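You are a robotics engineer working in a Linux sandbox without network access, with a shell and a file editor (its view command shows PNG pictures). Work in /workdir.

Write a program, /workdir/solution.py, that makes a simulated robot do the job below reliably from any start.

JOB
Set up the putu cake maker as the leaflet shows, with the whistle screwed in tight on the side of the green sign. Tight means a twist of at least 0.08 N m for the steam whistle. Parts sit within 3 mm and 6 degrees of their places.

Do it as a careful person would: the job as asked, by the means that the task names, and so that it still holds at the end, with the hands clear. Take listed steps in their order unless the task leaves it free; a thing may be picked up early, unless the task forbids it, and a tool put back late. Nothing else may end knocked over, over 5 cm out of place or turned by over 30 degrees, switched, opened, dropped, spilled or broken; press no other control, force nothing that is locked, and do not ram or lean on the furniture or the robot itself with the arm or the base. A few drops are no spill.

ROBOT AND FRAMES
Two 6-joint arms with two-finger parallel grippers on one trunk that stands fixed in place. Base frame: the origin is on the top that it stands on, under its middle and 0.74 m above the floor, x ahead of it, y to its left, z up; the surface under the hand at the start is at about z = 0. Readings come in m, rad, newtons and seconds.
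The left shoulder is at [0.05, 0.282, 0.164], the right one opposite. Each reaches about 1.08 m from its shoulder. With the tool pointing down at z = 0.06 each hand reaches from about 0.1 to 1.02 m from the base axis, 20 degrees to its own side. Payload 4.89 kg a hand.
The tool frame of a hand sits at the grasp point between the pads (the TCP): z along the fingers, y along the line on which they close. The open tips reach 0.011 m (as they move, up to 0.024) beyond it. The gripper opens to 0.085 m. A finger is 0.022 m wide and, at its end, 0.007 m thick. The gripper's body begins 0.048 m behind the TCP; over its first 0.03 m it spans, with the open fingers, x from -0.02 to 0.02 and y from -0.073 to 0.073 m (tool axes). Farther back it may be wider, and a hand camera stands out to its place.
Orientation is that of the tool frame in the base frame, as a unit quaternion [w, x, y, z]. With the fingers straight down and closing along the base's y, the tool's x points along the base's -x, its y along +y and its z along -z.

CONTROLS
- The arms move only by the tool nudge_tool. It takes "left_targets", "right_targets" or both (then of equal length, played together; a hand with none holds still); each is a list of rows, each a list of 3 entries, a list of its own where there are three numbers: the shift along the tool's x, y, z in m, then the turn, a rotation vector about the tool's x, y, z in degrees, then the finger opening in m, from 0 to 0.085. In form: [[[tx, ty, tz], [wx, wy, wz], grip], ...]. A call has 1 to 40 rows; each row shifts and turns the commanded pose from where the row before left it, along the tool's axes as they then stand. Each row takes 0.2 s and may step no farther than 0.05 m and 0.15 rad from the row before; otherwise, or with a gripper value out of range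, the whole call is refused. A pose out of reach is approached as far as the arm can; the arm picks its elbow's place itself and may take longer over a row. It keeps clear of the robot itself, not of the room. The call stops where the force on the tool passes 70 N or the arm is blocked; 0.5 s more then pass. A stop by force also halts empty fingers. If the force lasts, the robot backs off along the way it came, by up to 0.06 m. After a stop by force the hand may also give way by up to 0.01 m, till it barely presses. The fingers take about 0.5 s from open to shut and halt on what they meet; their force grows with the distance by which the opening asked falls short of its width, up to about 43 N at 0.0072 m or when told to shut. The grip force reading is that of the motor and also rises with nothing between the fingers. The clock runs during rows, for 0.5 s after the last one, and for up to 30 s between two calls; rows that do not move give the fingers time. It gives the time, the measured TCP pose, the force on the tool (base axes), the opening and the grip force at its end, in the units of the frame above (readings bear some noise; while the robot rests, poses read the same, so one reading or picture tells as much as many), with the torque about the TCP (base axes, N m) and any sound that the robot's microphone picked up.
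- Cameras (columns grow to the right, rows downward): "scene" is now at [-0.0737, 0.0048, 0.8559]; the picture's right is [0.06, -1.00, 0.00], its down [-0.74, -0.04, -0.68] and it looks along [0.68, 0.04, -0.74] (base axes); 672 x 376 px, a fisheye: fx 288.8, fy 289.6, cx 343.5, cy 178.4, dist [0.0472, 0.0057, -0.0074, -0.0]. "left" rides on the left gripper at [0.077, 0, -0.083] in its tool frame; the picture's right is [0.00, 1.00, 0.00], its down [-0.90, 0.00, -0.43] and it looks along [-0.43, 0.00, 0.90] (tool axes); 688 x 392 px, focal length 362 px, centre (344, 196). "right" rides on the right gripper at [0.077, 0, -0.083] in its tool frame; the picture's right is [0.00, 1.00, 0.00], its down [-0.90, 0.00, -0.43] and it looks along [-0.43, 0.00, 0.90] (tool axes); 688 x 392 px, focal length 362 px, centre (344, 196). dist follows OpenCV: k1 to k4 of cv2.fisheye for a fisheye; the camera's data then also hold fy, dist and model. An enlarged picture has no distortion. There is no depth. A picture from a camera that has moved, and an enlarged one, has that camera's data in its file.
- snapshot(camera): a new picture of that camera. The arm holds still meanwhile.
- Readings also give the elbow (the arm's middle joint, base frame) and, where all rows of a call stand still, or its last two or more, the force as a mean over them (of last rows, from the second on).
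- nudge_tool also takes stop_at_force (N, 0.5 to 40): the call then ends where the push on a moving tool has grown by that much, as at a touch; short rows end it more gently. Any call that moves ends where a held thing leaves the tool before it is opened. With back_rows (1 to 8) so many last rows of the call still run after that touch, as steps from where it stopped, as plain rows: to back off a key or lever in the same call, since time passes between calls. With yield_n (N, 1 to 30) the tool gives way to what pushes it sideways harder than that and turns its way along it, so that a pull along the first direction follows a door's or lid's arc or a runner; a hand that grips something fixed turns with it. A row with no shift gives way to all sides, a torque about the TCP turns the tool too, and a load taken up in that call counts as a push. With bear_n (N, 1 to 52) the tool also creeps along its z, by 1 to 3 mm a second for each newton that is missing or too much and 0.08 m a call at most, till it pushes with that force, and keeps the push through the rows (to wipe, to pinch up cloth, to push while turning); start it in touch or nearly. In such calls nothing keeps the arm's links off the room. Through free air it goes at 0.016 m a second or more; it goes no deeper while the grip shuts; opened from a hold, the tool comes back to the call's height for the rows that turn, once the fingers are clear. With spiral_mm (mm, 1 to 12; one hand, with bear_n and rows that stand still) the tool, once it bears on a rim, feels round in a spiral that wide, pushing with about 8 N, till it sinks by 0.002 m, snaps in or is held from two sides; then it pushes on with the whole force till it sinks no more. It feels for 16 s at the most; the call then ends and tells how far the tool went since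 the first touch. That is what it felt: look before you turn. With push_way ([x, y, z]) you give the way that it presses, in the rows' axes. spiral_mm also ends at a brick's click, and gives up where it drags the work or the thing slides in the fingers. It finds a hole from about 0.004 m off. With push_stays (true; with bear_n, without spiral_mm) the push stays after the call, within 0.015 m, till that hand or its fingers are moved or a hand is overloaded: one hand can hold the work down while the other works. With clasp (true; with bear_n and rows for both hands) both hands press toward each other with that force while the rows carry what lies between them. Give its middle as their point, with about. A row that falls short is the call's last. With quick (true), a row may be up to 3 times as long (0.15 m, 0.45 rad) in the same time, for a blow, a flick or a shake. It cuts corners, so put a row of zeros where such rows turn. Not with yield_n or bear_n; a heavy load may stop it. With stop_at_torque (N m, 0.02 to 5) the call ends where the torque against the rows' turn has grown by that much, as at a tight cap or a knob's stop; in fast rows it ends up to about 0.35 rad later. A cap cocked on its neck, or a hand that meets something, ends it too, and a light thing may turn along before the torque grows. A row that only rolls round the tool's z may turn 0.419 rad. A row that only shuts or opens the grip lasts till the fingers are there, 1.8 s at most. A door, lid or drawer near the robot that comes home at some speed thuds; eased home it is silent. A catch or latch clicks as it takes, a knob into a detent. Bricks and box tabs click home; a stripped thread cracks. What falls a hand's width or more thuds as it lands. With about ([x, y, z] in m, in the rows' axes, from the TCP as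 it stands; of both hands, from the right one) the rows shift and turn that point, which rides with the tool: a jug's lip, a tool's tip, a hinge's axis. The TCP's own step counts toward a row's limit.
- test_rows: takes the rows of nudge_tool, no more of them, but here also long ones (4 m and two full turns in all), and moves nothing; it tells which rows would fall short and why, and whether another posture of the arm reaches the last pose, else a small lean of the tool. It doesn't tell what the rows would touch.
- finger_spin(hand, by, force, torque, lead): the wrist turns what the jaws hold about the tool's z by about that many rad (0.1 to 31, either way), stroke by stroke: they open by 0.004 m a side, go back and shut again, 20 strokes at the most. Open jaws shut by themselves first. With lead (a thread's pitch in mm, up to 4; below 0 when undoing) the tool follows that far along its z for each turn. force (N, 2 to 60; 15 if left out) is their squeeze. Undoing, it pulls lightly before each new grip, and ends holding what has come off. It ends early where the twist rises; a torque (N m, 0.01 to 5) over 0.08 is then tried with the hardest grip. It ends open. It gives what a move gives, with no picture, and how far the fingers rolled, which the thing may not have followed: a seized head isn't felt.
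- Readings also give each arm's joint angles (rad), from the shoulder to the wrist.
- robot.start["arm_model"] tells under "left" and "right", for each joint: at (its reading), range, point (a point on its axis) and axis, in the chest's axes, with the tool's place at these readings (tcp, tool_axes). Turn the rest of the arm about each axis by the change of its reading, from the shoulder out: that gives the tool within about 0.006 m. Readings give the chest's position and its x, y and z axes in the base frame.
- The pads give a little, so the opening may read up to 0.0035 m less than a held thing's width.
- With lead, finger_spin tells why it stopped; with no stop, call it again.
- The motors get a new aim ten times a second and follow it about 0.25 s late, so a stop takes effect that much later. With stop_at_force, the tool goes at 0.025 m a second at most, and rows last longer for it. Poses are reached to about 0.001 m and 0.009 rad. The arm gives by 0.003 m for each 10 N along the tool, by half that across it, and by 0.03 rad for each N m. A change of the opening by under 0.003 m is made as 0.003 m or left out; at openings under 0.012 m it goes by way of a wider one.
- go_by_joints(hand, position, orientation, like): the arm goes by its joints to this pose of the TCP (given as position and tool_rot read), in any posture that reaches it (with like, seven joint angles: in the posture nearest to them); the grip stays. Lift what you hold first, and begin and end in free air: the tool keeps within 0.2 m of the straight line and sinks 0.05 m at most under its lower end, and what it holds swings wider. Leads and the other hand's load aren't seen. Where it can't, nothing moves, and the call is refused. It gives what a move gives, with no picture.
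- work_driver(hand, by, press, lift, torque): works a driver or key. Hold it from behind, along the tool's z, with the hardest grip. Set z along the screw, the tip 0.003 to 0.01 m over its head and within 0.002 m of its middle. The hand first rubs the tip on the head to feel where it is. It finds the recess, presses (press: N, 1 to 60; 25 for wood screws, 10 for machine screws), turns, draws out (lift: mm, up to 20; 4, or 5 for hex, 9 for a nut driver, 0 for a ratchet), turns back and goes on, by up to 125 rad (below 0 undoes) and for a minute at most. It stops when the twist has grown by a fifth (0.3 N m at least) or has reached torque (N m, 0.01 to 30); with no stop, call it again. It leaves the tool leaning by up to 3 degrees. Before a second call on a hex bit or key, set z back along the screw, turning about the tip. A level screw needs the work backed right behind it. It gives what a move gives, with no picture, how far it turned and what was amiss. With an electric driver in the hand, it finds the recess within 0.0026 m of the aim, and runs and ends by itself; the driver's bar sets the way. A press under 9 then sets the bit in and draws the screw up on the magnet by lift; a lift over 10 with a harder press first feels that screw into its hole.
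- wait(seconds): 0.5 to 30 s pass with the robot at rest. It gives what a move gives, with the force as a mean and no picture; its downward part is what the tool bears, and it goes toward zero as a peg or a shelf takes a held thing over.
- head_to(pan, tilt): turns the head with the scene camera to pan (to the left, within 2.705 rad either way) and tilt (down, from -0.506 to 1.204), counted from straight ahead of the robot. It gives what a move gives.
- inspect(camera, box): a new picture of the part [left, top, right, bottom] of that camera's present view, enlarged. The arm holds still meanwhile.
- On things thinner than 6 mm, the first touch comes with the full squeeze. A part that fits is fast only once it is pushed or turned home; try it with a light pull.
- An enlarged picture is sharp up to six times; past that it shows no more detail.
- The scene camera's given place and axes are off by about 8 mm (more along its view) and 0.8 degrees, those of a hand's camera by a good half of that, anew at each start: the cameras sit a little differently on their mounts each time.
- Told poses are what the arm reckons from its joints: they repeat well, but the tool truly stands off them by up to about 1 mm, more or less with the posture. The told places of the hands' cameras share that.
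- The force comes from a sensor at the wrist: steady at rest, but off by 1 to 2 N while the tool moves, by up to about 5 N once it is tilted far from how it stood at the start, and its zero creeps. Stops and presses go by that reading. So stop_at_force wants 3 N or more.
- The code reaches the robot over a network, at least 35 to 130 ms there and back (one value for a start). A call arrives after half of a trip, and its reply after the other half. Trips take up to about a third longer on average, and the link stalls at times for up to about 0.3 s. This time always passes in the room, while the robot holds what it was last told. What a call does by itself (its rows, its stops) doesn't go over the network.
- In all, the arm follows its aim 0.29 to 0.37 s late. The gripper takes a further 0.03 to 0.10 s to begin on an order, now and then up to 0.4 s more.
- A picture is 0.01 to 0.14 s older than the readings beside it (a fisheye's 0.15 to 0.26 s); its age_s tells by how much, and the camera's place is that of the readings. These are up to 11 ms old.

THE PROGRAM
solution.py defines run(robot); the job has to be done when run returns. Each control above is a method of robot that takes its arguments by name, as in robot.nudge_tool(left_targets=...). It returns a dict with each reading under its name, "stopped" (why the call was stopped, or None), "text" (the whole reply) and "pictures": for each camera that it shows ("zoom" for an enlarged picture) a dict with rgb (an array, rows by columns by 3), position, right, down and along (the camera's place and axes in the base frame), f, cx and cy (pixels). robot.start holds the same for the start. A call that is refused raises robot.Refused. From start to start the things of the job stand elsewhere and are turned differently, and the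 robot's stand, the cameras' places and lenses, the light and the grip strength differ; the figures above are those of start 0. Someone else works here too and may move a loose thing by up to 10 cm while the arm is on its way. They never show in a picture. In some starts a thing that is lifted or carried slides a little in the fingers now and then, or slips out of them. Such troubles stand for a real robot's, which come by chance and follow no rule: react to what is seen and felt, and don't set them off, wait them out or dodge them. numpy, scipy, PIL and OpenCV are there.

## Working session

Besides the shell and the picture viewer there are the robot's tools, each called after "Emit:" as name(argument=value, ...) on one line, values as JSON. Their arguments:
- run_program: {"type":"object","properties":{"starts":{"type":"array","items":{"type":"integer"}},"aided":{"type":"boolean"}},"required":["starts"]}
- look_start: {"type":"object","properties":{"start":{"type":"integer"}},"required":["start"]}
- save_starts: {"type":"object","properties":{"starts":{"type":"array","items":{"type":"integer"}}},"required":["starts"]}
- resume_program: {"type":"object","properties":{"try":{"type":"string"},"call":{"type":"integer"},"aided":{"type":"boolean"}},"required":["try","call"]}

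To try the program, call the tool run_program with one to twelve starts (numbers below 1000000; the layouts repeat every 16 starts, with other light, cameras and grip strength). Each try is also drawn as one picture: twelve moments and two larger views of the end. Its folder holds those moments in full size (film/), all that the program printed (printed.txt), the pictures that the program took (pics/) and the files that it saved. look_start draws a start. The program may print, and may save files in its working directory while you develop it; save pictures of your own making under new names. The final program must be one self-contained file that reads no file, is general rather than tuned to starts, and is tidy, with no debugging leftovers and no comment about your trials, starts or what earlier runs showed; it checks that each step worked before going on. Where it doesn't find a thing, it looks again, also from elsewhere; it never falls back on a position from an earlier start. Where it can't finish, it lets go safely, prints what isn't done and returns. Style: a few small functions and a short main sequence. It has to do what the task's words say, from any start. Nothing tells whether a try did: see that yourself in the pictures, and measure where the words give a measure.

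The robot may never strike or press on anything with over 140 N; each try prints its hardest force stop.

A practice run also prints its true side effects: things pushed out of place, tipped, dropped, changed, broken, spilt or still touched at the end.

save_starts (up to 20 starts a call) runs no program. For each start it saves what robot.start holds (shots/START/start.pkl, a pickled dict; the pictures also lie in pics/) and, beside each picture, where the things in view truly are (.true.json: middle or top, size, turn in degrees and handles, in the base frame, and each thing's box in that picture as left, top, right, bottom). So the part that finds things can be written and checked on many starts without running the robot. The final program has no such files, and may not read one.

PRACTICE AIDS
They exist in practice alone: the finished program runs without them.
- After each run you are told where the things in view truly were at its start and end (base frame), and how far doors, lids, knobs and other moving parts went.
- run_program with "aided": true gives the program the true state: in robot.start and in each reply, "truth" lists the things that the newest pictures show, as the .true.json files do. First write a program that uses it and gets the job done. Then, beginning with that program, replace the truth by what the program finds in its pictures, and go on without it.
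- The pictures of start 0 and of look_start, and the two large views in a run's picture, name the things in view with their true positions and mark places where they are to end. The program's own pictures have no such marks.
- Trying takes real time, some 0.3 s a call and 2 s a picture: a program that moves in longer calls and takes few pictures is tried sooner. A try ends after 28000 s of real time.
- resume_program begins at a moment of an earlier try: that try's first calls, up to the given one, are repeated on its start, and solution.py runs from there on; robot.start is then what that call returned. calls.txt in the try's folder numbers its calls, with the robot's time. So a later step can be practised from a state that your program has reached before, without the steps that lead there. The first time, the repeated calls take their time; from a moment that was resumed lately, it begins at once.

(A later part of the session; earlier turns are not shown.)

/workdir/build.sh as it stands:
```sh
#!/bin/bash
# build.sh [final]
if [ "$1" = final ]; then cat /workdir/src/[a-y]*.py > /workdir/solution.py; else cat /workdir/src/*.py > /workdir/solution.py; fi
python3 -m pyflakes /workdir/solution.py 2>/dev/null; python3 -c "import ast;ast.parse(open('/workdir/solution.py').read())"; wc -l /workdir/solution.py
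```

```bash
cd /workdir && cat src/g_plan* src/h_steps* src/i_job* src/y_run*
```

```text
# ---------------------------------------------------------------- planning

@dataclass(eq=False)
class Seat:
    """Where a part belongs: its place on a thing, how deep it goes in and how far short of that it may be let go."""
    shape: Shape
    place: np.ndarray
    depth: float
    short: float
    on: Thing
    turns: np.ndarray

    @property
    def poses(self):
        return self.on.pose @ pose(self.place) @ self.turns

    def holds(self, part):
        """Whether the part is in the seat, as far as a picture can tell."""
        off = self.on.local(part.middle) - self.place - part.shape.middle
        slack = 2 if self.shape is WHISTLE else 1
        return np.all(np.abs(off) < np.array([2.5, 2.5, 4]) * MM * slack) and (
            apart(self.poses, part.pose)[1].min() < 10 * DEG * slack)


@dataclass(eq=False)
class Grasp:
    """The tool's pose in a part's frame, and the part's width there."""
    pose: np.ndarray
    width: float
    cost: float = 0.0


# How high up a part is gripped, how wide it is there, and how far the tips may reach past that point (mm).
GRIPS = {LID: [(14, 22, 10)], WHISTLE: [(47, 19, 14)], NOZZLE: [(33.75, 45, 11)],
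         STRAINER: [(11, 27, 5.5), (1, 37, 7)], MOULD: [(45, 38, 18), (15, 38, 18)]}
BACK, ROOM = pose(-0.08 * Z), 14 * MM


@lru_cache(maxsize=None)
def grasps(shape):
    """All ways to grip a round part across its axis."""
    found, axis = [], pose(KNOB * MM * Y * (shape is LID))
    for (height, width, bite), less, slant in product(GRIPS[shape], (0, 2.5, 6, 10), range(-165, 181, 15)):
        G = pose(height * MM * Z, slant * DEG * Y) @ DOWN @ pose(((bite - less) * MM - tip(width * MM)) * Z)
        if bite - less >= 3 and between(Thing(hand((width + 2) * MM), axis @ G), Thing(shape, pose())) > 0.6 * MM:
            found += [Grasp(axis @ spin @ G, width * MM, 2 * less / bite) for spin in spins(24)]
    return found


def awkwardness(arm, tools):
    """A cost for each pose of the tool: for its lean, its turn and its reach."""
    tilt = np.arccos(np.clip(-tools[:, 2, 2], -1, 1))
    cost = 0.5 * tilt + 1.5 * tilt ** 2 + 0.1 * (1 + tools[:, 0, 0]) + arm.strain(tools)
    return np.where(tilt < 64 * DEG, cost, np.inf)


class Planner:
    """Weighs up grasps and ways to put a part down, as things stand now."""

    def __init__(self, bench, part=None):
        self.bench, self.known = bench, {}
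        self.obstacles = {arm: bench.obstacles(arm, part) for arm in bench.arms}

    def risk(self, arm, tool, opening, load=None):
        """A cost for how near the arm comes to things at this pose and on its ways to and from it."""
        key = arm, opening, (tool.round(4) + 0).tobytes()
            gap = partial(clearance, arm, self.obstacles[arm], opening)
            ways = [(None, tool @ BACK)] + [(load if z > 0.03 else None, shifted(tool, z * Z)) for z in (0.012, 0.04, 0.1)]
            fits = abs(arm.posture(tool)[1]) < 2.6 and gap(None, tool) > 0.8 * MM
            least = min(gap(*way) for way in ways) if fits else 0
            self.known[key] = max(12 * MM / least - 1, 0) if least > 2 * MM else np.inf

    def way(self, arm, grasp, seat):
        """The number of the best of the seat's poses for a part held like this, and its cost."""
        tools, load = pose(seat.short * Z) @ seat.poses @ grasp.pose, Thing(seat.shape, inverse(grasp.pose))
        ways = by_cost(awkwardness(arm, tools), lambda k: self.risk(arm, tools[k], grasp.width + 8 * MM, load))
        return next(ways, (None, np.inf))

    def grasp(self, part, seat):
        """The arm and the grasp that best take the part to the seat, if any does."""
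        choices = grasps(part.shape)
        tools = part.pose @ np.array([grasp.pose for grasp in choices])
        upright = (-seat.poses[:, 2] @ inverse(part.pose) @ tools[:, :, 2].T).max(0)
        extra = [grasp.cost for grasp in choices] + np.where(upright > np.cos(64 * DEG), 2 * (1 - upright), np.inf)
        options = list(product(self.bench.arms, range(len(choices))))

        def surcharge(k):
            arm, n = options[k]
            risk = self.risk(arm, tools[n], choices[n].width + ROOM)
            return risk + self.way(arm, choices[n], seat)[1] if risk < np.inf else risk

        costs = np.concatenate([awkwardness(arm, tools) + extra for arm in self.bench.arms])
        for k, _ in by_cost(self.bench.varied(costs), surcharge):
            return options[k][0], choices[options[k][1]]
        return None


def resting_places(bench, part):
    """Free places on the board where the part can be stood, or laid more upright than it is."""
    board, = bench.all(BOARD)
    spots = grid(np.arange(-380, 381, 20), np.arange(-120, 121, 20), [12]) * MM
    above = carried(board.pose, spots) + 0.04 * Z
    others = [t for t in bench.without(part) if t is not board] + [Thing(Shape("stands", BOARD.solids[1:]), board.pose)]
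    room = np.min([thing.distance(above) + 0.03 * (thing.shape in PARTS) for thing in others], 0)
    merit = np.minimum(room, 0.085) - 0.2 * norm(above - [0.4, -0.05, 0.05], axis=1)
    for tilt in [0] + [t for t in RESTS[part.shape] if t < angle(part.axis, Z) / DEG - 20]:
        lying = pose(turn=tilt * DEG * Y) @ pose(-part.shape.middle)
        lying = shifted(lying, -Thing(part.shape, lying).skin[:, 2].min() * Z)
        turns = (spins(12 if tilt else 1)[:, None] @ lying @ spins(24)).reshape(-1, 4, 4)
        yield Seat(part.shape, spots[merit.argmax()], 0, 3 * MM, board, turns)


# ---------------------------------------------------------------- taking and placing

def close_in(arm, goal):
    """Moves the open fingers forward to the goal, unless they touch something."""
    arm.move(goal @ pose(-0.045 * Z))
    if arm.feel(goal, 0.005, 5):
        arm.move(goal @ BACK)
        raise Trouble("the fingers met something")


def reach_for(bench, part, choose):
    """Brings open fingers around the part, looking at it anew on the way. Returns the arm and its grasp."""
    for _ in range(4):
        arm, grasp = choose()
        arm.opening, expected = grasp.width + ROOM, part.pose
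        bench.travel(arm, part.pose @ grasp.pose @ BACK)
        if not recheck(bench, bench.picture(arm, part.middle, 2 * part.shape.radius + 0.05), part):
            raise Trouble(f"the {part.shape.name} is no longer where it was")
        goal = part.pose @ grasp.pose
        near = np.all(np.less(apart(part.pose, expected), (12 * MM, 8 * DEG)))
        if near and Planner(bench, part).risk(arm, goal, arm.opening) < np.inf:
            close_in(arm, goal)
            return arm, grasp
    raise Trouble(f"the {part.shape.name} doesn't look the same twice")


def take(bench, part, seat):
    """Picks up the part so that it can go to the seat. Returns the arm."""
    def choose():
        if plan := Planner(bench, part).grasp(part, seat):
            return plan
        raise Trouble(f"there is no way to grip the {part.shape.name}")

    arm, grasp = reach_for(bench, part, choose)
    arm.set_fingers(0)
    if abs(arm.width - grasp.width) > 4 * MM:
        let_go(arm, grasp.width + ROOM)
        raise Trouble(f"the fingers missed the {part.shape.name}")
    bench.things.remove(part)
    arm.load, arm.grip = Thing(part.shape, inverse(arm.tool) @ part.pose), arm.width
    arm.move(shifted(arm.tool, 0.05 * Z), 0.015)
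    return arm


def let_go(arm, opening):
    arm.set_fingers(opening)
    arm.load = None
    arm.move(arm.tool @ BACK, 0.02)


def check_load(arm, view):
    """Fits the load's pose in the fingers anew, as it may have slid."""
    view.covers = [cover for cover in view.covers if cover.shape is not arm.load.shape]
    held, steps = arm.held, np.arange(-16, 17, 1.5) * MM
    guesses = [Thing(held.shape, turned(held.pose, a * DEG * arm.tool[:3, 1], arm.tool[:3, 3])) for a in (0, -9, 9)]
    fit = track(view, guesses, grid(steps, [0], steps) @ arm.tool[:3, :3].T, 1.5 * MM, 3 * MM, 0.05)
    if fit.score < 0.8 * FOUND:
        raise Trouble(f"the {held.shape.name} doesn't show in the fingers")
    arm.load.pose = inverse(arm.tool) @ fit.pose


def put(bench, arm, seat):
    """Lowers the load into the seat and lets go once it rests there. Returns the part, unless there is no way."""
    def above(height):
        return shifted(seat.poses[k] @ inverse(arm.load.pose), height * seat.on.axis)

    def lacking():
        return (arm.tool - above(0))[:3, 3] @ seat.on.axis

    for _ in range(3):
        k, _ = Planner(bench).way(arm, Grasp(inverse(arm.load.pose), arm.grip), seat)
        if k is None:
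            break
        bench.travel(arm, above(seat.depth + 0.035))
        view = bench.picture(arm, carried(seat.poses[k], 0.03 * Z), 2 * seat.shape.radius + 0.09)
        if seat.on.shape not in (BOARD, BOILER) and not recheck(bench, view, seat.on):
            raise Trouble("the maker is no longer where it was")
        check_load(arm, view)
        if Planner(bench).risk(arm, above(seat.short), arm.grip) < np.inf:
            arm.move(above(seat.depth + 5 * MM), 0.015)
            arm.move(above(seat.depth + 4 * MM))
            touched = arm.feel(above(-5 * MM), 0.001, 4)
            if seat.short < lacking() < seat.depth + 3 * MM:
                arm.wiggle(-seat.on.axis)
            if not touched or lacking() > seat.short:
                arm.move(above(seat.depth + 0.02), 0.015)
                raise Trouble(f"the {seat.shape.name} doesn't go in")
            bench.things.append(arm.held)
            let_go(arm, arm.grip + 8 * MM)
            return bench.things[-1]
    return None


def sits(bench, arm, part, seat):
    """Looks whether the part sits in its seat."""
    view = bench.picture(arm, part.middle, 2 * part.shape.radius + 0.08)
    if seat.shape is not LID:
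        recheck(bench, view, seat.on, 6 * MM)
    return recheck(bench, view, part, 8 * MM) and seat.holds(part)


def screw_in(bench, whistle, seat):
    """Grips the whistle in line with its hole and turns it till it is tight."""
    height = seat.on.local(whistle.pose[:3, 3])[2] - seat.place[2] + 33 * MM + tip(19 * MM)
    planner, grasp = Planner(bench, whistle), Grasp(pose(height * Z) @ DOWN, 19 * MM)
    arm = min(bench.arms, key=lambda arm: planner.way(arm, grasp, seat)[1] - apart(arm.tool, arm.home)[0])
    k, arm.opening = planner.way(arm, grasp, seat)[0], grasp.width + ROOM
    if k is None:
        raise Trouble("there is no way to turn the whistle")
    bench.travel(arm, seat.poses[k] @ grasp.pose @ BACK)
    if not recheck(bench, bench.picture(arm, seat.poses[k][:3, 3], 0.16), seat.on):
        raise Trouble("the maker is no longer where it was")
    close_in(arm, seat.poses[k] @ grasp.pose)
    tight = any(arm.spin() for _ in range(6))
    let_go(arm, grasp.width + ROOM)
    whistle.pose = seat.poses[k]
    if not (sits(bench, arm, whistle, seat) and tight and (whistle.pose - seat.poses[k])[:3, 3] @ seat.on.axis < 2.5 * MM):
        raise Trouble("the whistle isn't screwed home")


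# ---------------------------------------------------------------- the job

def seats_on(maker, shoulder):
    """The seats on the lid, in the leaflet's order. Each row is filled toward the shoulder."""
    holes = sorted(np.outer(HOLES, X) * MM, key=lambda hole: -norm(carried(maker.pose, hole) - shoulder))
    either_end = np.concatenate([spins(24), spins(24) @ pose(60 * MM * Z, np.pi * X)])
    rows = (NOZZLE, -14, 14, 6, spins(24)), (STRAINER, 14, 11, 7.5, spins(24)), (MOULD, 16, 20, 5, either_end)
    return [Seat(WHISTLE, np.array([0, WHISTLE_HOLE, -9]) * MM, 9 * MM, 6 * MM, maker, spins(24))] + [
        Seat(shape, hole + z * MM * Z, depth * MM, short * MM, maker, turns)
        for shape, z, depth, short, turns in rows for hole in holes]


def candidates(bench, seat):
    """The loose parts for this seat, with those on the maker first. Looks for more if there are none."""
    for side, spot in product((Z, Z - 0.6 * X), [seat.poses[0][:3, 3], *SPOTS]):
        if parts := bench.all(seat.shape):
            return sorted(parts, key=lambda part: (bench.maker.distance(part.middle) > 0.04, part.axis[2] < 0.9,
                                                   norm(part.middle - seat.poses[0][:3, 3])))
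        with suppress(Trouble):
            scan(bench, spot, side)
    raise Defeat(f"a {seat.shape.name} is nowhere in sight")


def fetch(bench, seat):
    """Picks up a part for the seat, or else to put it where it is easier to take. Returns the arm."""
    parts = candidates(bench, seat)
    for part in parts:
        for target in chain([seat], resting_places(bench, part)):
            if Planner(bench, part).grasp(part, target):
                return take(bench, part, target)
    raise Trouble(f"there is no way to grip a {seat.shape.name}")


def set_down(bench, arm):
    """Puts the load on a free place of the board."""
    if not any(put(bench, arm, rest) for rest in resting_places(bench, arm.held)):
        raise Trouble(f"there is no place for the {arm.load.shape.name}")


def fill(bench, seat):
    """Brings a part to the seat, by way of the board if need be, and sees that it sits there. Returns the part."""
    if seat.on.shape is BOILER and not any(map(seat.holds, bench.all(LID))):
        measure(bench, seat.on)
    for _ in range(4):
        if not bench.holder() and (part := next(filter(seat.holds, candidates(bench, seat)), None)):
            arm = bench.face(part.middle, 0.25)
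        else:
            arm = bench.holder() or fetch(bench, seat)
            part = put(bench, arm, seat)
        if part:
            if not sits(bench, arm, part, seat):
                raise Trouble(f"the {seat.shape.name} doesn't sit")
            if seat.shape is WHISTLE:
                screw_in(bench, part, seat)
            return part
        set_down(bench, arm)
    raise Trouble(f"no arm gets the {seat.shape.name} to its place")


def make_room(bench, seats):
    """The maker will bar the way of a shoulder that is close to it. Brings over the parts that lie beyond."""
    if bench.holder():
        set_down(bench, bench.holder())
    for arm in bench.arms:
        limit, last = (arm.free_swing(Thing(assembled(some), bench.maker.pose)) for some in (seats[:-1], seats))
        arm.home = turned(arm.home, arm.sign * min(last - 8 * DEG - arm.swing(arm.home), 0) * Z, arm.base)
        for part in bench.all(NOZZLE, STRAINER, MOULD):
            if arm.swing(shifted(DOWN, part.middle)) > limit - 5 * DEG:
                set_down(bench, take(bench, part, next(resting_places(bench, part))))


def review(bench):
    """Looks at the topmost part in each nozzle's hole, and reopens the seats that it has left."""
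    for seat in bench.filled[::-1]:
        below = [other for other in bench.filled if other is not seat]
        if seat.shape is not WHISTLE and not any(angle(other.place - seat.place, Z) < DEG for other in below):
            part = Thing(seat.shape, seat.poses[0])
            arm = bench.face(bench.maker.pose[:3, 3], 0.35)
            bench.set_filled(below)
            if sits(bench, arm, part, seat):
                bench.set_filled(below + [seat])


def recover(bench):
    """Frees the arm that was at work and looks where things are now."""
    arm = max(bench.arms, key=lambda arm: apart(arm.tool, arm.home)[0])
    spot = carried(arm.tool, 0.05 * Z) * [1, 1, 0]
    arm.move(shifted(arm.tool, 0.04 * Z), 0.015)
    if arm.load and arm.width < arm.grip - 5 * MM:
        bench.things += [Thing(LID, pose(spot + 0.024 * Z))] * (arm.load.shape is LID)
        arm.load = None
    arm.set_fingers(0 if arm.load else OPEN)
    if bench.maker:
        look_again(bench, spot)


def persist(bench, step, *arguments):
    """Takes a step, and after each mishap looks round and takes it again."""
    for bench.mishaps in range(8):
        try:
            return step(bench, *arguments)
        except (Trouble, bench.arms[0].robot.Refused) as trouble:
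            print(f"Mishap: {(reason := trouble)}.")
            with suppress(Trouble):
                recover(bench)
    raise Defeat(reason)


def get_ready(bench):
    """Raises the arms and calibrates their cameras, against another background if need be."""
    for arm in bench.arms:
        arm.move(shifted(arm.tool, (arm.home[2, 3] - 0.08 - arm.tool[2, 3]) * Z))
    for arm in bench.arms:
        bench.travel(arm, arm.home)
        arm.move(arm.home @ pose(turn=0.3 * np.sin(2 * bench.mishaps) * Z))
        arm.calibrate()


def set_up(bench):
    lid = persist(bench, fill, Seat(LID, 3 * MM * Z, 10 * MM, 4.5 * MM, bench.maker, spins(1)))
    bench.things.remove(lid)
    bench.maker.pose = lid.pose
    bench.set_filled([])
    seats = seats_on(bench.maker, bench.arms[1].base)
    persist(bench, make_room, seats)
    for _ in range(3):
        for seat in seats:
            if seat not in bench.filled:
                bench.things.remove(persist(bench, fill, seat))
                bench.set_filled(bench.filled + [seat])
        persist(bench, review)
        if len(bench.filled) == len(seats):
            return
    raise Defeat("the parts don't stay in their places")


def run(robot):
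    bench = Bench(robot)
    try:
        persist(bench, get_ready)
        persist(bench, survey)
        set_up(bench)
        print("The putu cake maker is set up.")
    except Defeat as reason:
        print(f"Not done: {reason}. On the lid so far: {[seat.shape.name for seat in bench.filled]}.")
    for arm in bench.arms:
        with suppress(Trouble):
            if arm.load:
                set_down(bench, arm)
        with suppress(Trouble):
            bench.park(arm)
```

```bash
cd /workdir && cat src/z_debug* && cat ed.py sl.py && ./build.sh
```

```text
# ================================================================ development only
import pickle, time, builtins, traceback
T0 = time.time(); LOG = []; CALLS = [0]; TRUTH = [None]; SPY = [None]; TXT = []; EVENTS = []
def note(*a):
    TXT.append('c%d t%.0f p%d ' % (CALLS[0], SPY[0].t if SPY[0] else 0, len(LOG) - 1) + ' '.join(str(x) for x in a))
def print(*a):
    note('##', *a); EVENTS.append('c%d p%d ' % (CALLS[0], len(LOG) - 1) + ' '.join(map(str, a)).replace('Mishap: ', ''))
def show(t):
    return "%s %s tilt %.0f yaw %.1f score %.2f" % (t.shape.name, (t.middle * 1e3).round(1), angle(t.axis, Z) / DEG, heading(t.pose[:3, 0]) / DEG, t.score)
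def vs_truth(t):
    c = [u for u in TRUTH[0] or [] if t.shape.name.replace('maker', 'lid') in u['name'] and 'leaflet' not in u['name']]
    if not c: return ''
    m = carried(t.pose, LID.middle) if t.shape.name == 'maker' else t.middle
    u = min(c, key=lambda u: norm(m - u['centre']))
    return 'err %s (true tilt %d)' % (((m - u['centre']) * 1e3).round(1), u['tilt'])
def pack(t):
    return (t.shape.name, t.pose, t.score) + (([(s.shape.name, s.place) for s in BENCH[0].filled],) if t.shape.name == 'maker' else ())
BENCH = [None]
_picture = Bench.picture
def picture(self, arm, about=None, size=None):
    BENCH[0] = self
    v = _picture(self, arm, about, size)
    o = self.other(arm)
    LOG.append(dict(png=cv2.imencode('.png', v.rgb[:, :, ::-1])[1], camera=v.camera, f=v.f, centre=v.centre, side=arm.side, tool=arm.tool, width=arm.width,
                    load=pack(arm.load) if arm.load else None, other=(o.tool, o.width), about=about, size=size, things=[pack(t) for t in self.things], fits=[], call=CALLS[0], truth=TRUTH[0]))
    return v
Bench.picture = picture
def wrap(name, after=None, before=None):
    f = globals()[name]
    def g(*a, **k):
        s = before(*a, **k) if before else None
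        try:
            r = f(*a, **k)
        except Trouble as e:
            note(name, 'raised', e); raise
        if after: after(r, s, *a, **k)
        return r
    globals()[name] = g
def fitted(t):
    if LOG: LOG[-1]['fits'].append(pack(t))
wrap('identify', lambda r, s, view, place, *a: (fitted(r), note('identify', (place * 1e3).round(), '->', show(r), vs_truth(r))))
wrap('find_again', before=lambda bench, view, thing: note('find again', thing.shape.name))
wrap('measure', lambda r, s, bench, t: (fitted(t), note('measure', show(t), vs_truth(t))))
def wrapm(name):
    f = getattr(Arm, name)
    def g(arm, *a, **k):
        T = arm.tool; r = f(arm, *a, **k)
        if arm.load: note('  ', name, 'went', ((arm.tool - T)[:3, 3] * 1e3).round(1), 'short of goal', ((arm.tool - a[0])[:3, 3] * 1e3).round(1) if name == 'feel' else SPY[0].text, arm.force)
        return r
    setattr(Arm, name, g)
wrapm('feel'); wrapm('wiggle')
wrap('find_large', lambda r, s, *a: (fitted(r), note('large', show(r), vs_truth(r))))
wrap('recheck', lambda r, s, bench, view, thing, *a: (fitted(thing), note('recheck', r, show(thing), 'moved', ((thing.pose - s)[:3, 3] * 1e3).round(1), '%.1f deg' % (apart(thing.pose, s)[1] / DEG), vs_truth(thing))), lambda bench, view, thing, *a: thing.pose)
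def after_load(r, s, arm, view):
    t = arm.burden(arm.tool, 0, arm.load)[1]; t.score = rated([view], t).score; fitted(t)
    note('load', show(t), 'slid', ((carried(arm.load.pose, t.shape.middle) - carried(s, t.shape.middle)) * 1e3).round(1), '%.1f deg' % (angle(arm.load.axis, s[:3, 2]) / DEG), vs_truth(t))
wrap('check_load', after_load, lambda arm, view: arm.load.pose.copy())
wrap('reach_for', lambda r, s, bench, part, choose: note('reached', r[0].side, 'lean %.0f' % (angle(r[0].tool[:3, 2], -Z) / DEG), 'grasp', (r[1].pose[:3, 3] * 1e3).round(1), 'slant %.0f' % (angle(r[1].pose[:3, 2], -Z) / DEG), 'w', r[1].width))
wrap('take', lambda r, s, *a: note('took', r.load.shape.name, 'grip %.1f -> %.1f' % (r.grip * 1e3, r.width * 1e3)))
wrap('put', lambda r, s, bench, arm, seat: note('put', seat.shape.name, 'REST' if not seat.depth else '', (seat.place * 1e3).round(), None if r is None else ((r.pose - seat.poses[0])[:3, 3] * 1e3).round(1)))
wrap('sits', lambda r, s, bench, arm, part, seat: note('sits', r, ((part.middle - carried(seat.poses[0], part.shape.middle)) * 1e3).round(1), '%.1f deg' % (angle(part.axis, seat.on.axis) / DEG)))
wrap('scan', lambda r, s, bench, spot, *a: note('scanned', (spot * 1e3).round(), ''.join(sorted(t.shape.name[0] for t in bench.all(*PARTS)))))
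wrap('survey', lambda r, s, bench: [note('   ', show(t)) for t in bench.things])
wrap('review', before=lambda bench: note('======== review'))
wrap('fill', before=lambda bench, seat: note('======== fill', seat.shape.name))
class Spy:
    def __init__(s, robot): s.r = robot; s.start = robot.start; s.Refused = robot.Refused; s.t = 0; SPY[0] = s
    def __getattr__(s, name):
        def call(**k):
            if len(EVENTS) > 7 or time.time() - T0 > 2200: raise RuntimeError('dev limit')
            r = getattr(s.r, name)(**k); CALLS[0] += 1; s.t = r.get('t', s.t); TRUTH[0] = r.get('truth')
            if name == 'test_rows' and 'every row is in reach' not in r['text']: note('  test_rows:', r['text'][:300])
            side = k.get('hand') or ('left' if 'left_targets' in k else 'right')
            s.text = ' '.join(l for l in r['text'].split('\n') if not l.startswith(('left_', 'right_', 'chest', 'head', 't:')))[:260]
            if r.get('stopped') and 'as much as was asked' not in r['stopped']: note('  ', name, 'stopped:', r['stopped'], r[side + '_ft_force'], r[side + '_ft_torque'])
            if name == 'finger_spin': note('  spin', s.text, r[side + '_position'], r[side + '_grip_width'])
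            for key in r:
                if 'sound' in key and r[key]: print(key, r[key])
            return r
        return call
_run = run
def run(robot):
    t0 = time.time(); c0 = time.process_time(); spy = Spy(robot)
    try:
        _run(spy)
    except Exception:
        builtins.print(traceback.format_exc()[-500:] if 'dev limit' not in traceback.format_exc()[-30:] else 'DEV LIMIT')
    finally:
        builtins.print('; '.join(EVENTS)[:900])
        builtins.print('real %.0f s, cpu %.0f s, sim %.0f s, calls %d, pictures %d' % (time.time() - t0, time.process_time() - c0, spy.t, CALLS[0], len(LOG)))
        pickle.dump(LOG, open('log.pkl', 'wb')); open('log.txt', 'w').write('\n'.join(TXT) + '\n')
def sub(f,*pairs):
    p='/workdir/src/'+f+'.py' if '/' not in f else f; s=open(p).read()
    for a,b in zip(pairs[::2],pairs[1::2]):
        assert s.count(a)==1,(f,s.count(a),a[:70])
        s=s.replace(a,b)
    open(p,'w').write(s)
# sl.py RUN cols scale idx... : show logged pictures with their fits (and known things with -t)
import sys
from dev import *
args=[a for a in sys.argv[1:] if a[0]!='-' or a[1].isdigit()]
L=getlog(args[0]); idx=[]
for a in args[3:]: idx+= list(range(*map(int,a.split(':')))) if ':' in a else [int(a)]
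ims=[]
for i in idx:
    e=L[i]; v=logview(e); v.covers=v.covers[:1]
    im=draw(v,[] if '-n' in sys.argv else [unpack(p) for p in e['fits']+(e['things'] if '-t' in sys.argv else [])],1); cv2.putText(im,'%d %s c%d'%(i,e['side'],e['call']),(5,22),0,.8,(0,255,255),2); ims.append(im)
mont('v/a.png',ims,int(args[1]),float(args[2]))
1521 /workdir/solution.py
```

Emit:
run_program(starts=[5,6,0,4], aided=true)

```text
start 5: the program ran to its end; ended at 658 s after 343 calls; force stops 0; side effects: none; picture: runs/022_start5/film.png
truly, at the start (base frame, m): putu boiler middle [0.241, -0.15, 0.05], turned -104.0 degrees; boiler lid middle [0.43, -0.13, 0.03], turned -90.0 degrees; steam nozzle middle [0.22, 0.075, 0.034], turned -90.0 degrees; brass strainer middle [0.187, 0.172, 0.023], turned 151.0 degrees; steam nozzle middle [0.441, 0.234, 0.032], turned 88.0 degrees; brass strainer middle [0.296, 0.16, 0.023], turned -90.0 degrees; putu bamboo mould middle [0.282, -0.39, 0.042], turned 147.0 degrees; steam nozzle middle [0.415, 0.05, 0.033], turned 97.0 degrees; brass strainer middle [0.346, 0.227, 0.023], turned 98.0 degrees; putu bamboo mould middle [0.327, -0.484, 0.042], turned 83.0 degrees; steam nozzle middle [0.494, 0.054, 0.032], turned 54.0 degrees; brass strainer middle [0.364, 0.143, 0.023], turned -112.0 degrees; putu bamboo mould middle [0.466, -0.383, 0.042], turned 75.0 degrees; steam whistle middle [0.295, -0.44, 0.049], turned -90.0 degrees; putu cake maker leaflet middle [0.635, 0.11, 0.133], turned -90.0 degrees
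truly, at the end (base frame, m): putu boiler middle [0.241, -0.15, 0.05], turned -104.0 degrees; boiler lid middle [0.242, -0.151, 0.095], turned -104.0 degrees; steam nozzle middle [0.267, -0.048, 0.096], turned -89.0 degrees; brass strainer middle [0.23, -0.193, 0.115], turned 137.0 degrees; putu bamboo mould middle [0.267, -0.047, 0.136], turned 108.0 degrees; steam nozzle middle [0.216, -0.254, 0.096], turned 135.0 degrees; brass strainer middle [0.266, -0.048, 0.115], turned -88.0 degrees; putu bamboo mould middle [0.252, -0.108, 0.136], turned 179.0 degrees; steam nozzle middle [0.252, -0.108, 0.096], turned 129.0 degrees; brass strainer middle [0.216, -0.254, 0.115], turned 69.0 degrees; putu bamboo mould middle [0.215, -0.254, 0.136], turned 129.0 degrees; steam nozzle middle [0.231, -0.193, 0.096], turned -4.0 degrees; brass strainer middle [0.252, -0.108, 0.115], turned -110.0 degrees; putu bamboo mould middle [0.23, -0.193, 0.136], turned 76.0 degrees; steam whistle middle [0.203, -0.141, 0.111], turned -28.0 degrees
c64 p24 the fingers missed the lid.; c341 p78 The putu cake maker is set up.
real 1206 s, cpu 100 s, sim 658 s, calls 343, pictures 79

start 6: the program ran to its end; ended at 814 s after 374 calls; force stops 0; side effects: none; picture: runs/022_start6/film.png
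truly, at the start (base frame, m): putu boiler middle [0.276, -0.178, 0.05], turned -90.0 degrees; boiler lid middle [0.517, -0.3, 0.029], turned -172.0 degrees; steam nozzle middle [0.176, 0.036, 0.032], turned 127.0 degrees; brass strainer middle [0.19, 0.178, 0.023], turned -35.0 degrees; steam nozzle middle [0.418, -0.154, 0.032], turned -148.0 degrees; brass strainer middle [0.334, 0.205, 0.023], turned 53.0 degrees; putu bamboo mould middle [0.332, -0.386, 0.042], turned 12.0 degrees; steam nozzle middle [0.31, 0.093, 0.032], turned 104.0 degrees; brass strainer middle [0.467, 0.183, 0.023], turned 158.0 degrees; steam nozzle middle [0.469, -0.072, 0.032], turned 45.0 degrees; brass strainer middle [0.417, 0.096, 0.023], turned 119.0 degrees; putu bamboo mould middle [0.408, -0.428, 0.042], turned 43.0 degrees; steam whistle middle [0.296, -0.488, 0.049], turned -90.0 degrees; putu cake maker leaflet middle [0.632, 0.018, 0.133], turned -90.0 degrees; blue work board middle [0.336, -0.178, 0.014], turned -90.0 degrees
truly, at the end (base frame, m): putu boiler middle [0.276, -0.178, 0.05], turned -90.0 degrees; boiler lid middle [0.275, -0.179, 0.095], turned -90.0 degrees; steam nozzle middle [0.275, -0.072, 0.096], turned 124.0 degrees; brass strainer middle [0.275, -0.135, 0.115], turned -57.0 degrees; putu bamboo mould middle [0.214, -0.525, 0.042], turned 126.0 degrees; steam nozzle middle [0.275, -0.134, 0.096], turned -88.0 degrees; brass strainer middle [0.274, -0.223, 0.115], turned 11.0 degrees; putu bamboo mould middle [0.275, -0.072, 0.136], turned 13.0 degrees; steam nozzle middle [0.275, -0.285, 0.096], turned 165.0 degrees; brass strainer middle [0.275, -0.285, 0.115], turned 162.0 degrees; steam nozzle middle [0.275, -0.223, 0.096], turned 0.0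 degrees; brass strainer middle [0.275, -0.073, 0.115], turned 123.0 degrees; putu bamboo mould middle [0.275, -0.134, 0.136], turned 88.0 degrees; steam whistle middle [0.235, -0.179, 0.111], turned -76.0 degrees; blue work board middle [0.336, -0.178, 0.014], turned -90.0 degrees
DEV LIMIT
c198 p52 the right arm was stopped: stopped in row 5 (right hand): the held thing left the tool; the commanded pose is now the measured one.; c229 p60 the strainer doesn't sit.; c244 p63 the strainer is no longer where it was.; c249 p64 the strainer is no longer where it was.; c254 p65 the strainer is no longer where it was.; c270 p68 the fingers missed the strainer.; c286 p70 the left arm was stopped: stopped in row 7 (left hand): the held thing left the tool; the commanded pose is now the measured one.; c374 p90 the fingers missed the mould.
real 1497 s, cpu 196 s, sim 814 s, calls 374, pictures 91

start 0: the program ran to its end; ended at 788 s after 368 calls; force stops 0; side effects: none; picture: runs/022_start0/film.png
truly, at the start (base frame, m): putu boiler middle [0.212, -0.15, 0.05], turned -81.0 degrees; boiler lid middle [0.533, -0.195, 0.028], turned 169.0 degrees; steam nozzle middle [0.225, 0.22, 0.032], turned 123.0 degrees; brass strainer middle [0.171, 0.08, 0.02], turned 179.0 degrees; putu bamboo mould middle [0.217, -0.458, 0.042], turned 60.0 degrees; steam nozzle middle [0.31, 0.075, 0.034], turned -90.0 degrees; brass strainer middle [0.441, 0.01, 0.023], turned 136.0 degrees; putu bamboo mould middle [0.338, -0.379, 0.042], turned 151.0 degrees; steam nozzle middle [0.381, 0.116, 0.032], turned -113.0 degrees; brass strainer middle [0.448, 0.142, 0.023], turned -84.0 degrees; putu bamboo mould middle [0.327, -0.495, 0.042], turned 39.0 degrees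; steam nozzle middle [0.359, 0.232, 0.032], turned -22.0 degrees; brass strainer middle [0.457, 0.247, 0.023], turned -89.0 degrees; putu bamboo mould middle [0.498, -0.402, 0.042], turned -146.0 degrees; steam whistle middle [0.31, -0.44, 0.049], turned -90.0 degrees; putu cake maker leaflet middle [0.635, 0.11, 0.133], turned -90.0 degrees
truly, at the end (base frame, m): putu boiler middle [0.213, -0.151, 0.05], turned -81.0 degrees; boiler lid middle [0.214, -0.15, 0.095], turned -81.0 degrees; steam nozzle middle [0.221, -0.193, 0.096], turned 73.0 degrees; brass strainer middle [0.23, -0.255, 0.115], turned -52.0 degrees; putu bamboo mould middle [0.217, -0.458, 0.042], turned 60.0 degrees; steam nozzle middle [0.196, -0.046, 0.096], turned -95.0 degrees; brass strainer middle [0.197, -0.046, 0.115], turned 131.0 degrees; putu bamboo mould middle [0.339, -0.379, 0.042], turned 151.0 degrees; steam nozzle middle [0.206, -0.106, 0.096], turned -58.0 degrees; brass strainer middle [0.206, -0.106, 0.115], turned -87.0 degrees; putu bamboo mould middle [0.327, -0.495, 0.042], turned 39.0 degrees; steam nozzle middle [0.23, -0.254, 0.096], turned -57.0 degrees; brass strainer middle [0.221, -0.192, 0.115], turned -94.0 degrees; putu bamboo mould middle [0.498, -0.402, 0.042], turned -146.0 degrees; steam whistle middle [0.174, -0.156, 0.111], turned -34.0 degrees
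DEV LIMIT
c254 p58 the strainer doesn't sit.; c274 p59 the right arm has no clear way.; c291 p59 the right arm has no clear way.; c304 p61 the fingers missed the strainer.; c314 p65 there is no way to grip a strainer.; c350 p73 there is no way to grip a strainer.; c359 p76 there is no way to grip a strainer.; c368 p79 there is no way to grip a strainer.
real 1481 s, cpu 250 s, sim 788 s, calls 368, pictures 80

start 4: the program ran to its end; ended at 887 s after 455 calls; force stops 0; side effects: none; picture: runs/022_start4/film.png
truly, at the start (base frame, m): putu boiler middle [0.165, -0.199, 0.049], turned 5.0 degrees; boiler lid middle [0.437, -0.151, 0.03], turned -89.0 degrees; steam nozzle middle [0.17, 0.071, 0.032], turned -43.0 degrees; brass strainer middle [0.229, 0.191, 0.023], turned 37.0 degrees; putu bamboo mould middle [0.23, -0.411, 0.042], turned -4.0 degrees; steam nozzle middle [0.329, 0.227, 0.032], turned -147.0 degrees; brass strainer middle [0.371, 0.09, 0.023], turned 141.0 degrees; putu bamboo mould middle [0.356, -0.443, 0.042], turned -91.0 degrees; steam nozzle middle [0.33, -0.03, 0.032], turned -7.0 degrees; brass strainer middle [0.36, 0.159, 0.023], turned 15.0 degrees; putu bamboo mould middle [0.343, -0.355, 0.042], turned 27.0 degrees; steam nozzle middle [0.496, 0.057, 0.027], turned 48.0 degrees; brass strainer middle [0.46, 0.196, 0.023], turned 119.0 degrees; putu bamboo mould middle [0.32, -0.516, 0.042], turned -72.0 degrees; steam whistle middle [0.307, -0.463, 0.049], turned -89.0 degrees; blue work board middle [0.342, -0.152, 0.014], turned -89.0 degrees
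truly, at the end (base frame, m): putu boiler middle [0.158, -0.197, 0.048], turned 4.0 degrees; boiler lid middle [0.155, -0.197, 0.093], turned 4.0 degrees; steam nozzle middle [0.198, -0.195, 0.098], turned -40.0 degrees; brass strainer middle [0.229, 0.191, 0.023], turned 37.0 degrees; putu bamboo mould middle [0.459, -0.05, 0.042], turned 57.0 degrees; steam nozzle middle [0.111, -0.201, 0.091], turned -159.0 degrees; brass strainer middle [0.257, -0.191, 0.122], turned 59.0 degrees; putu bamboo mould middle [0.4, -0.07, 0.042], turned -91.0 degrees; steam nozzle middle [0.26, -0.191, 0.103], turned -4.0 degrees; brass strainer middle [0.36, 0.159, 0.023], turned 15.0 degrees; putu bamboo mould middle [0.401, -0.15, 0.042], turned 28.0 degrees; steam nozzle middle [0.049, -0.204, 0.086], turned 19.0 degrees; brass strainer middle [0.46, 0.196, 0.023], turned 119.0 degrees; putu bamboo mould middle [0.462, -0.11, 0.042], turned -104.0 degrees; steam whistle middle [0.156, -0.237, 0.11], turned -55.0 degrees; blue work board middle [0.342, -0.152, 0.014], turned -89.0 degrees
DEV LIMIT
c69 p28 the green sign isn't in sight.; c134 p59 the green sign isn't in sight.; c202 p89 the green sign isn't in sight.; c447 p149 the left arm has no clear way.; c449 p149 the left arm has no clear way.; c451 p149 the left arm has no clear way.; c453 p149 the left arm has no clear way.; c455 p149 the left arm has no clear way.
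real 1728 s, cpu 269 s, sim 887 s, calls 455, pictures 150
```

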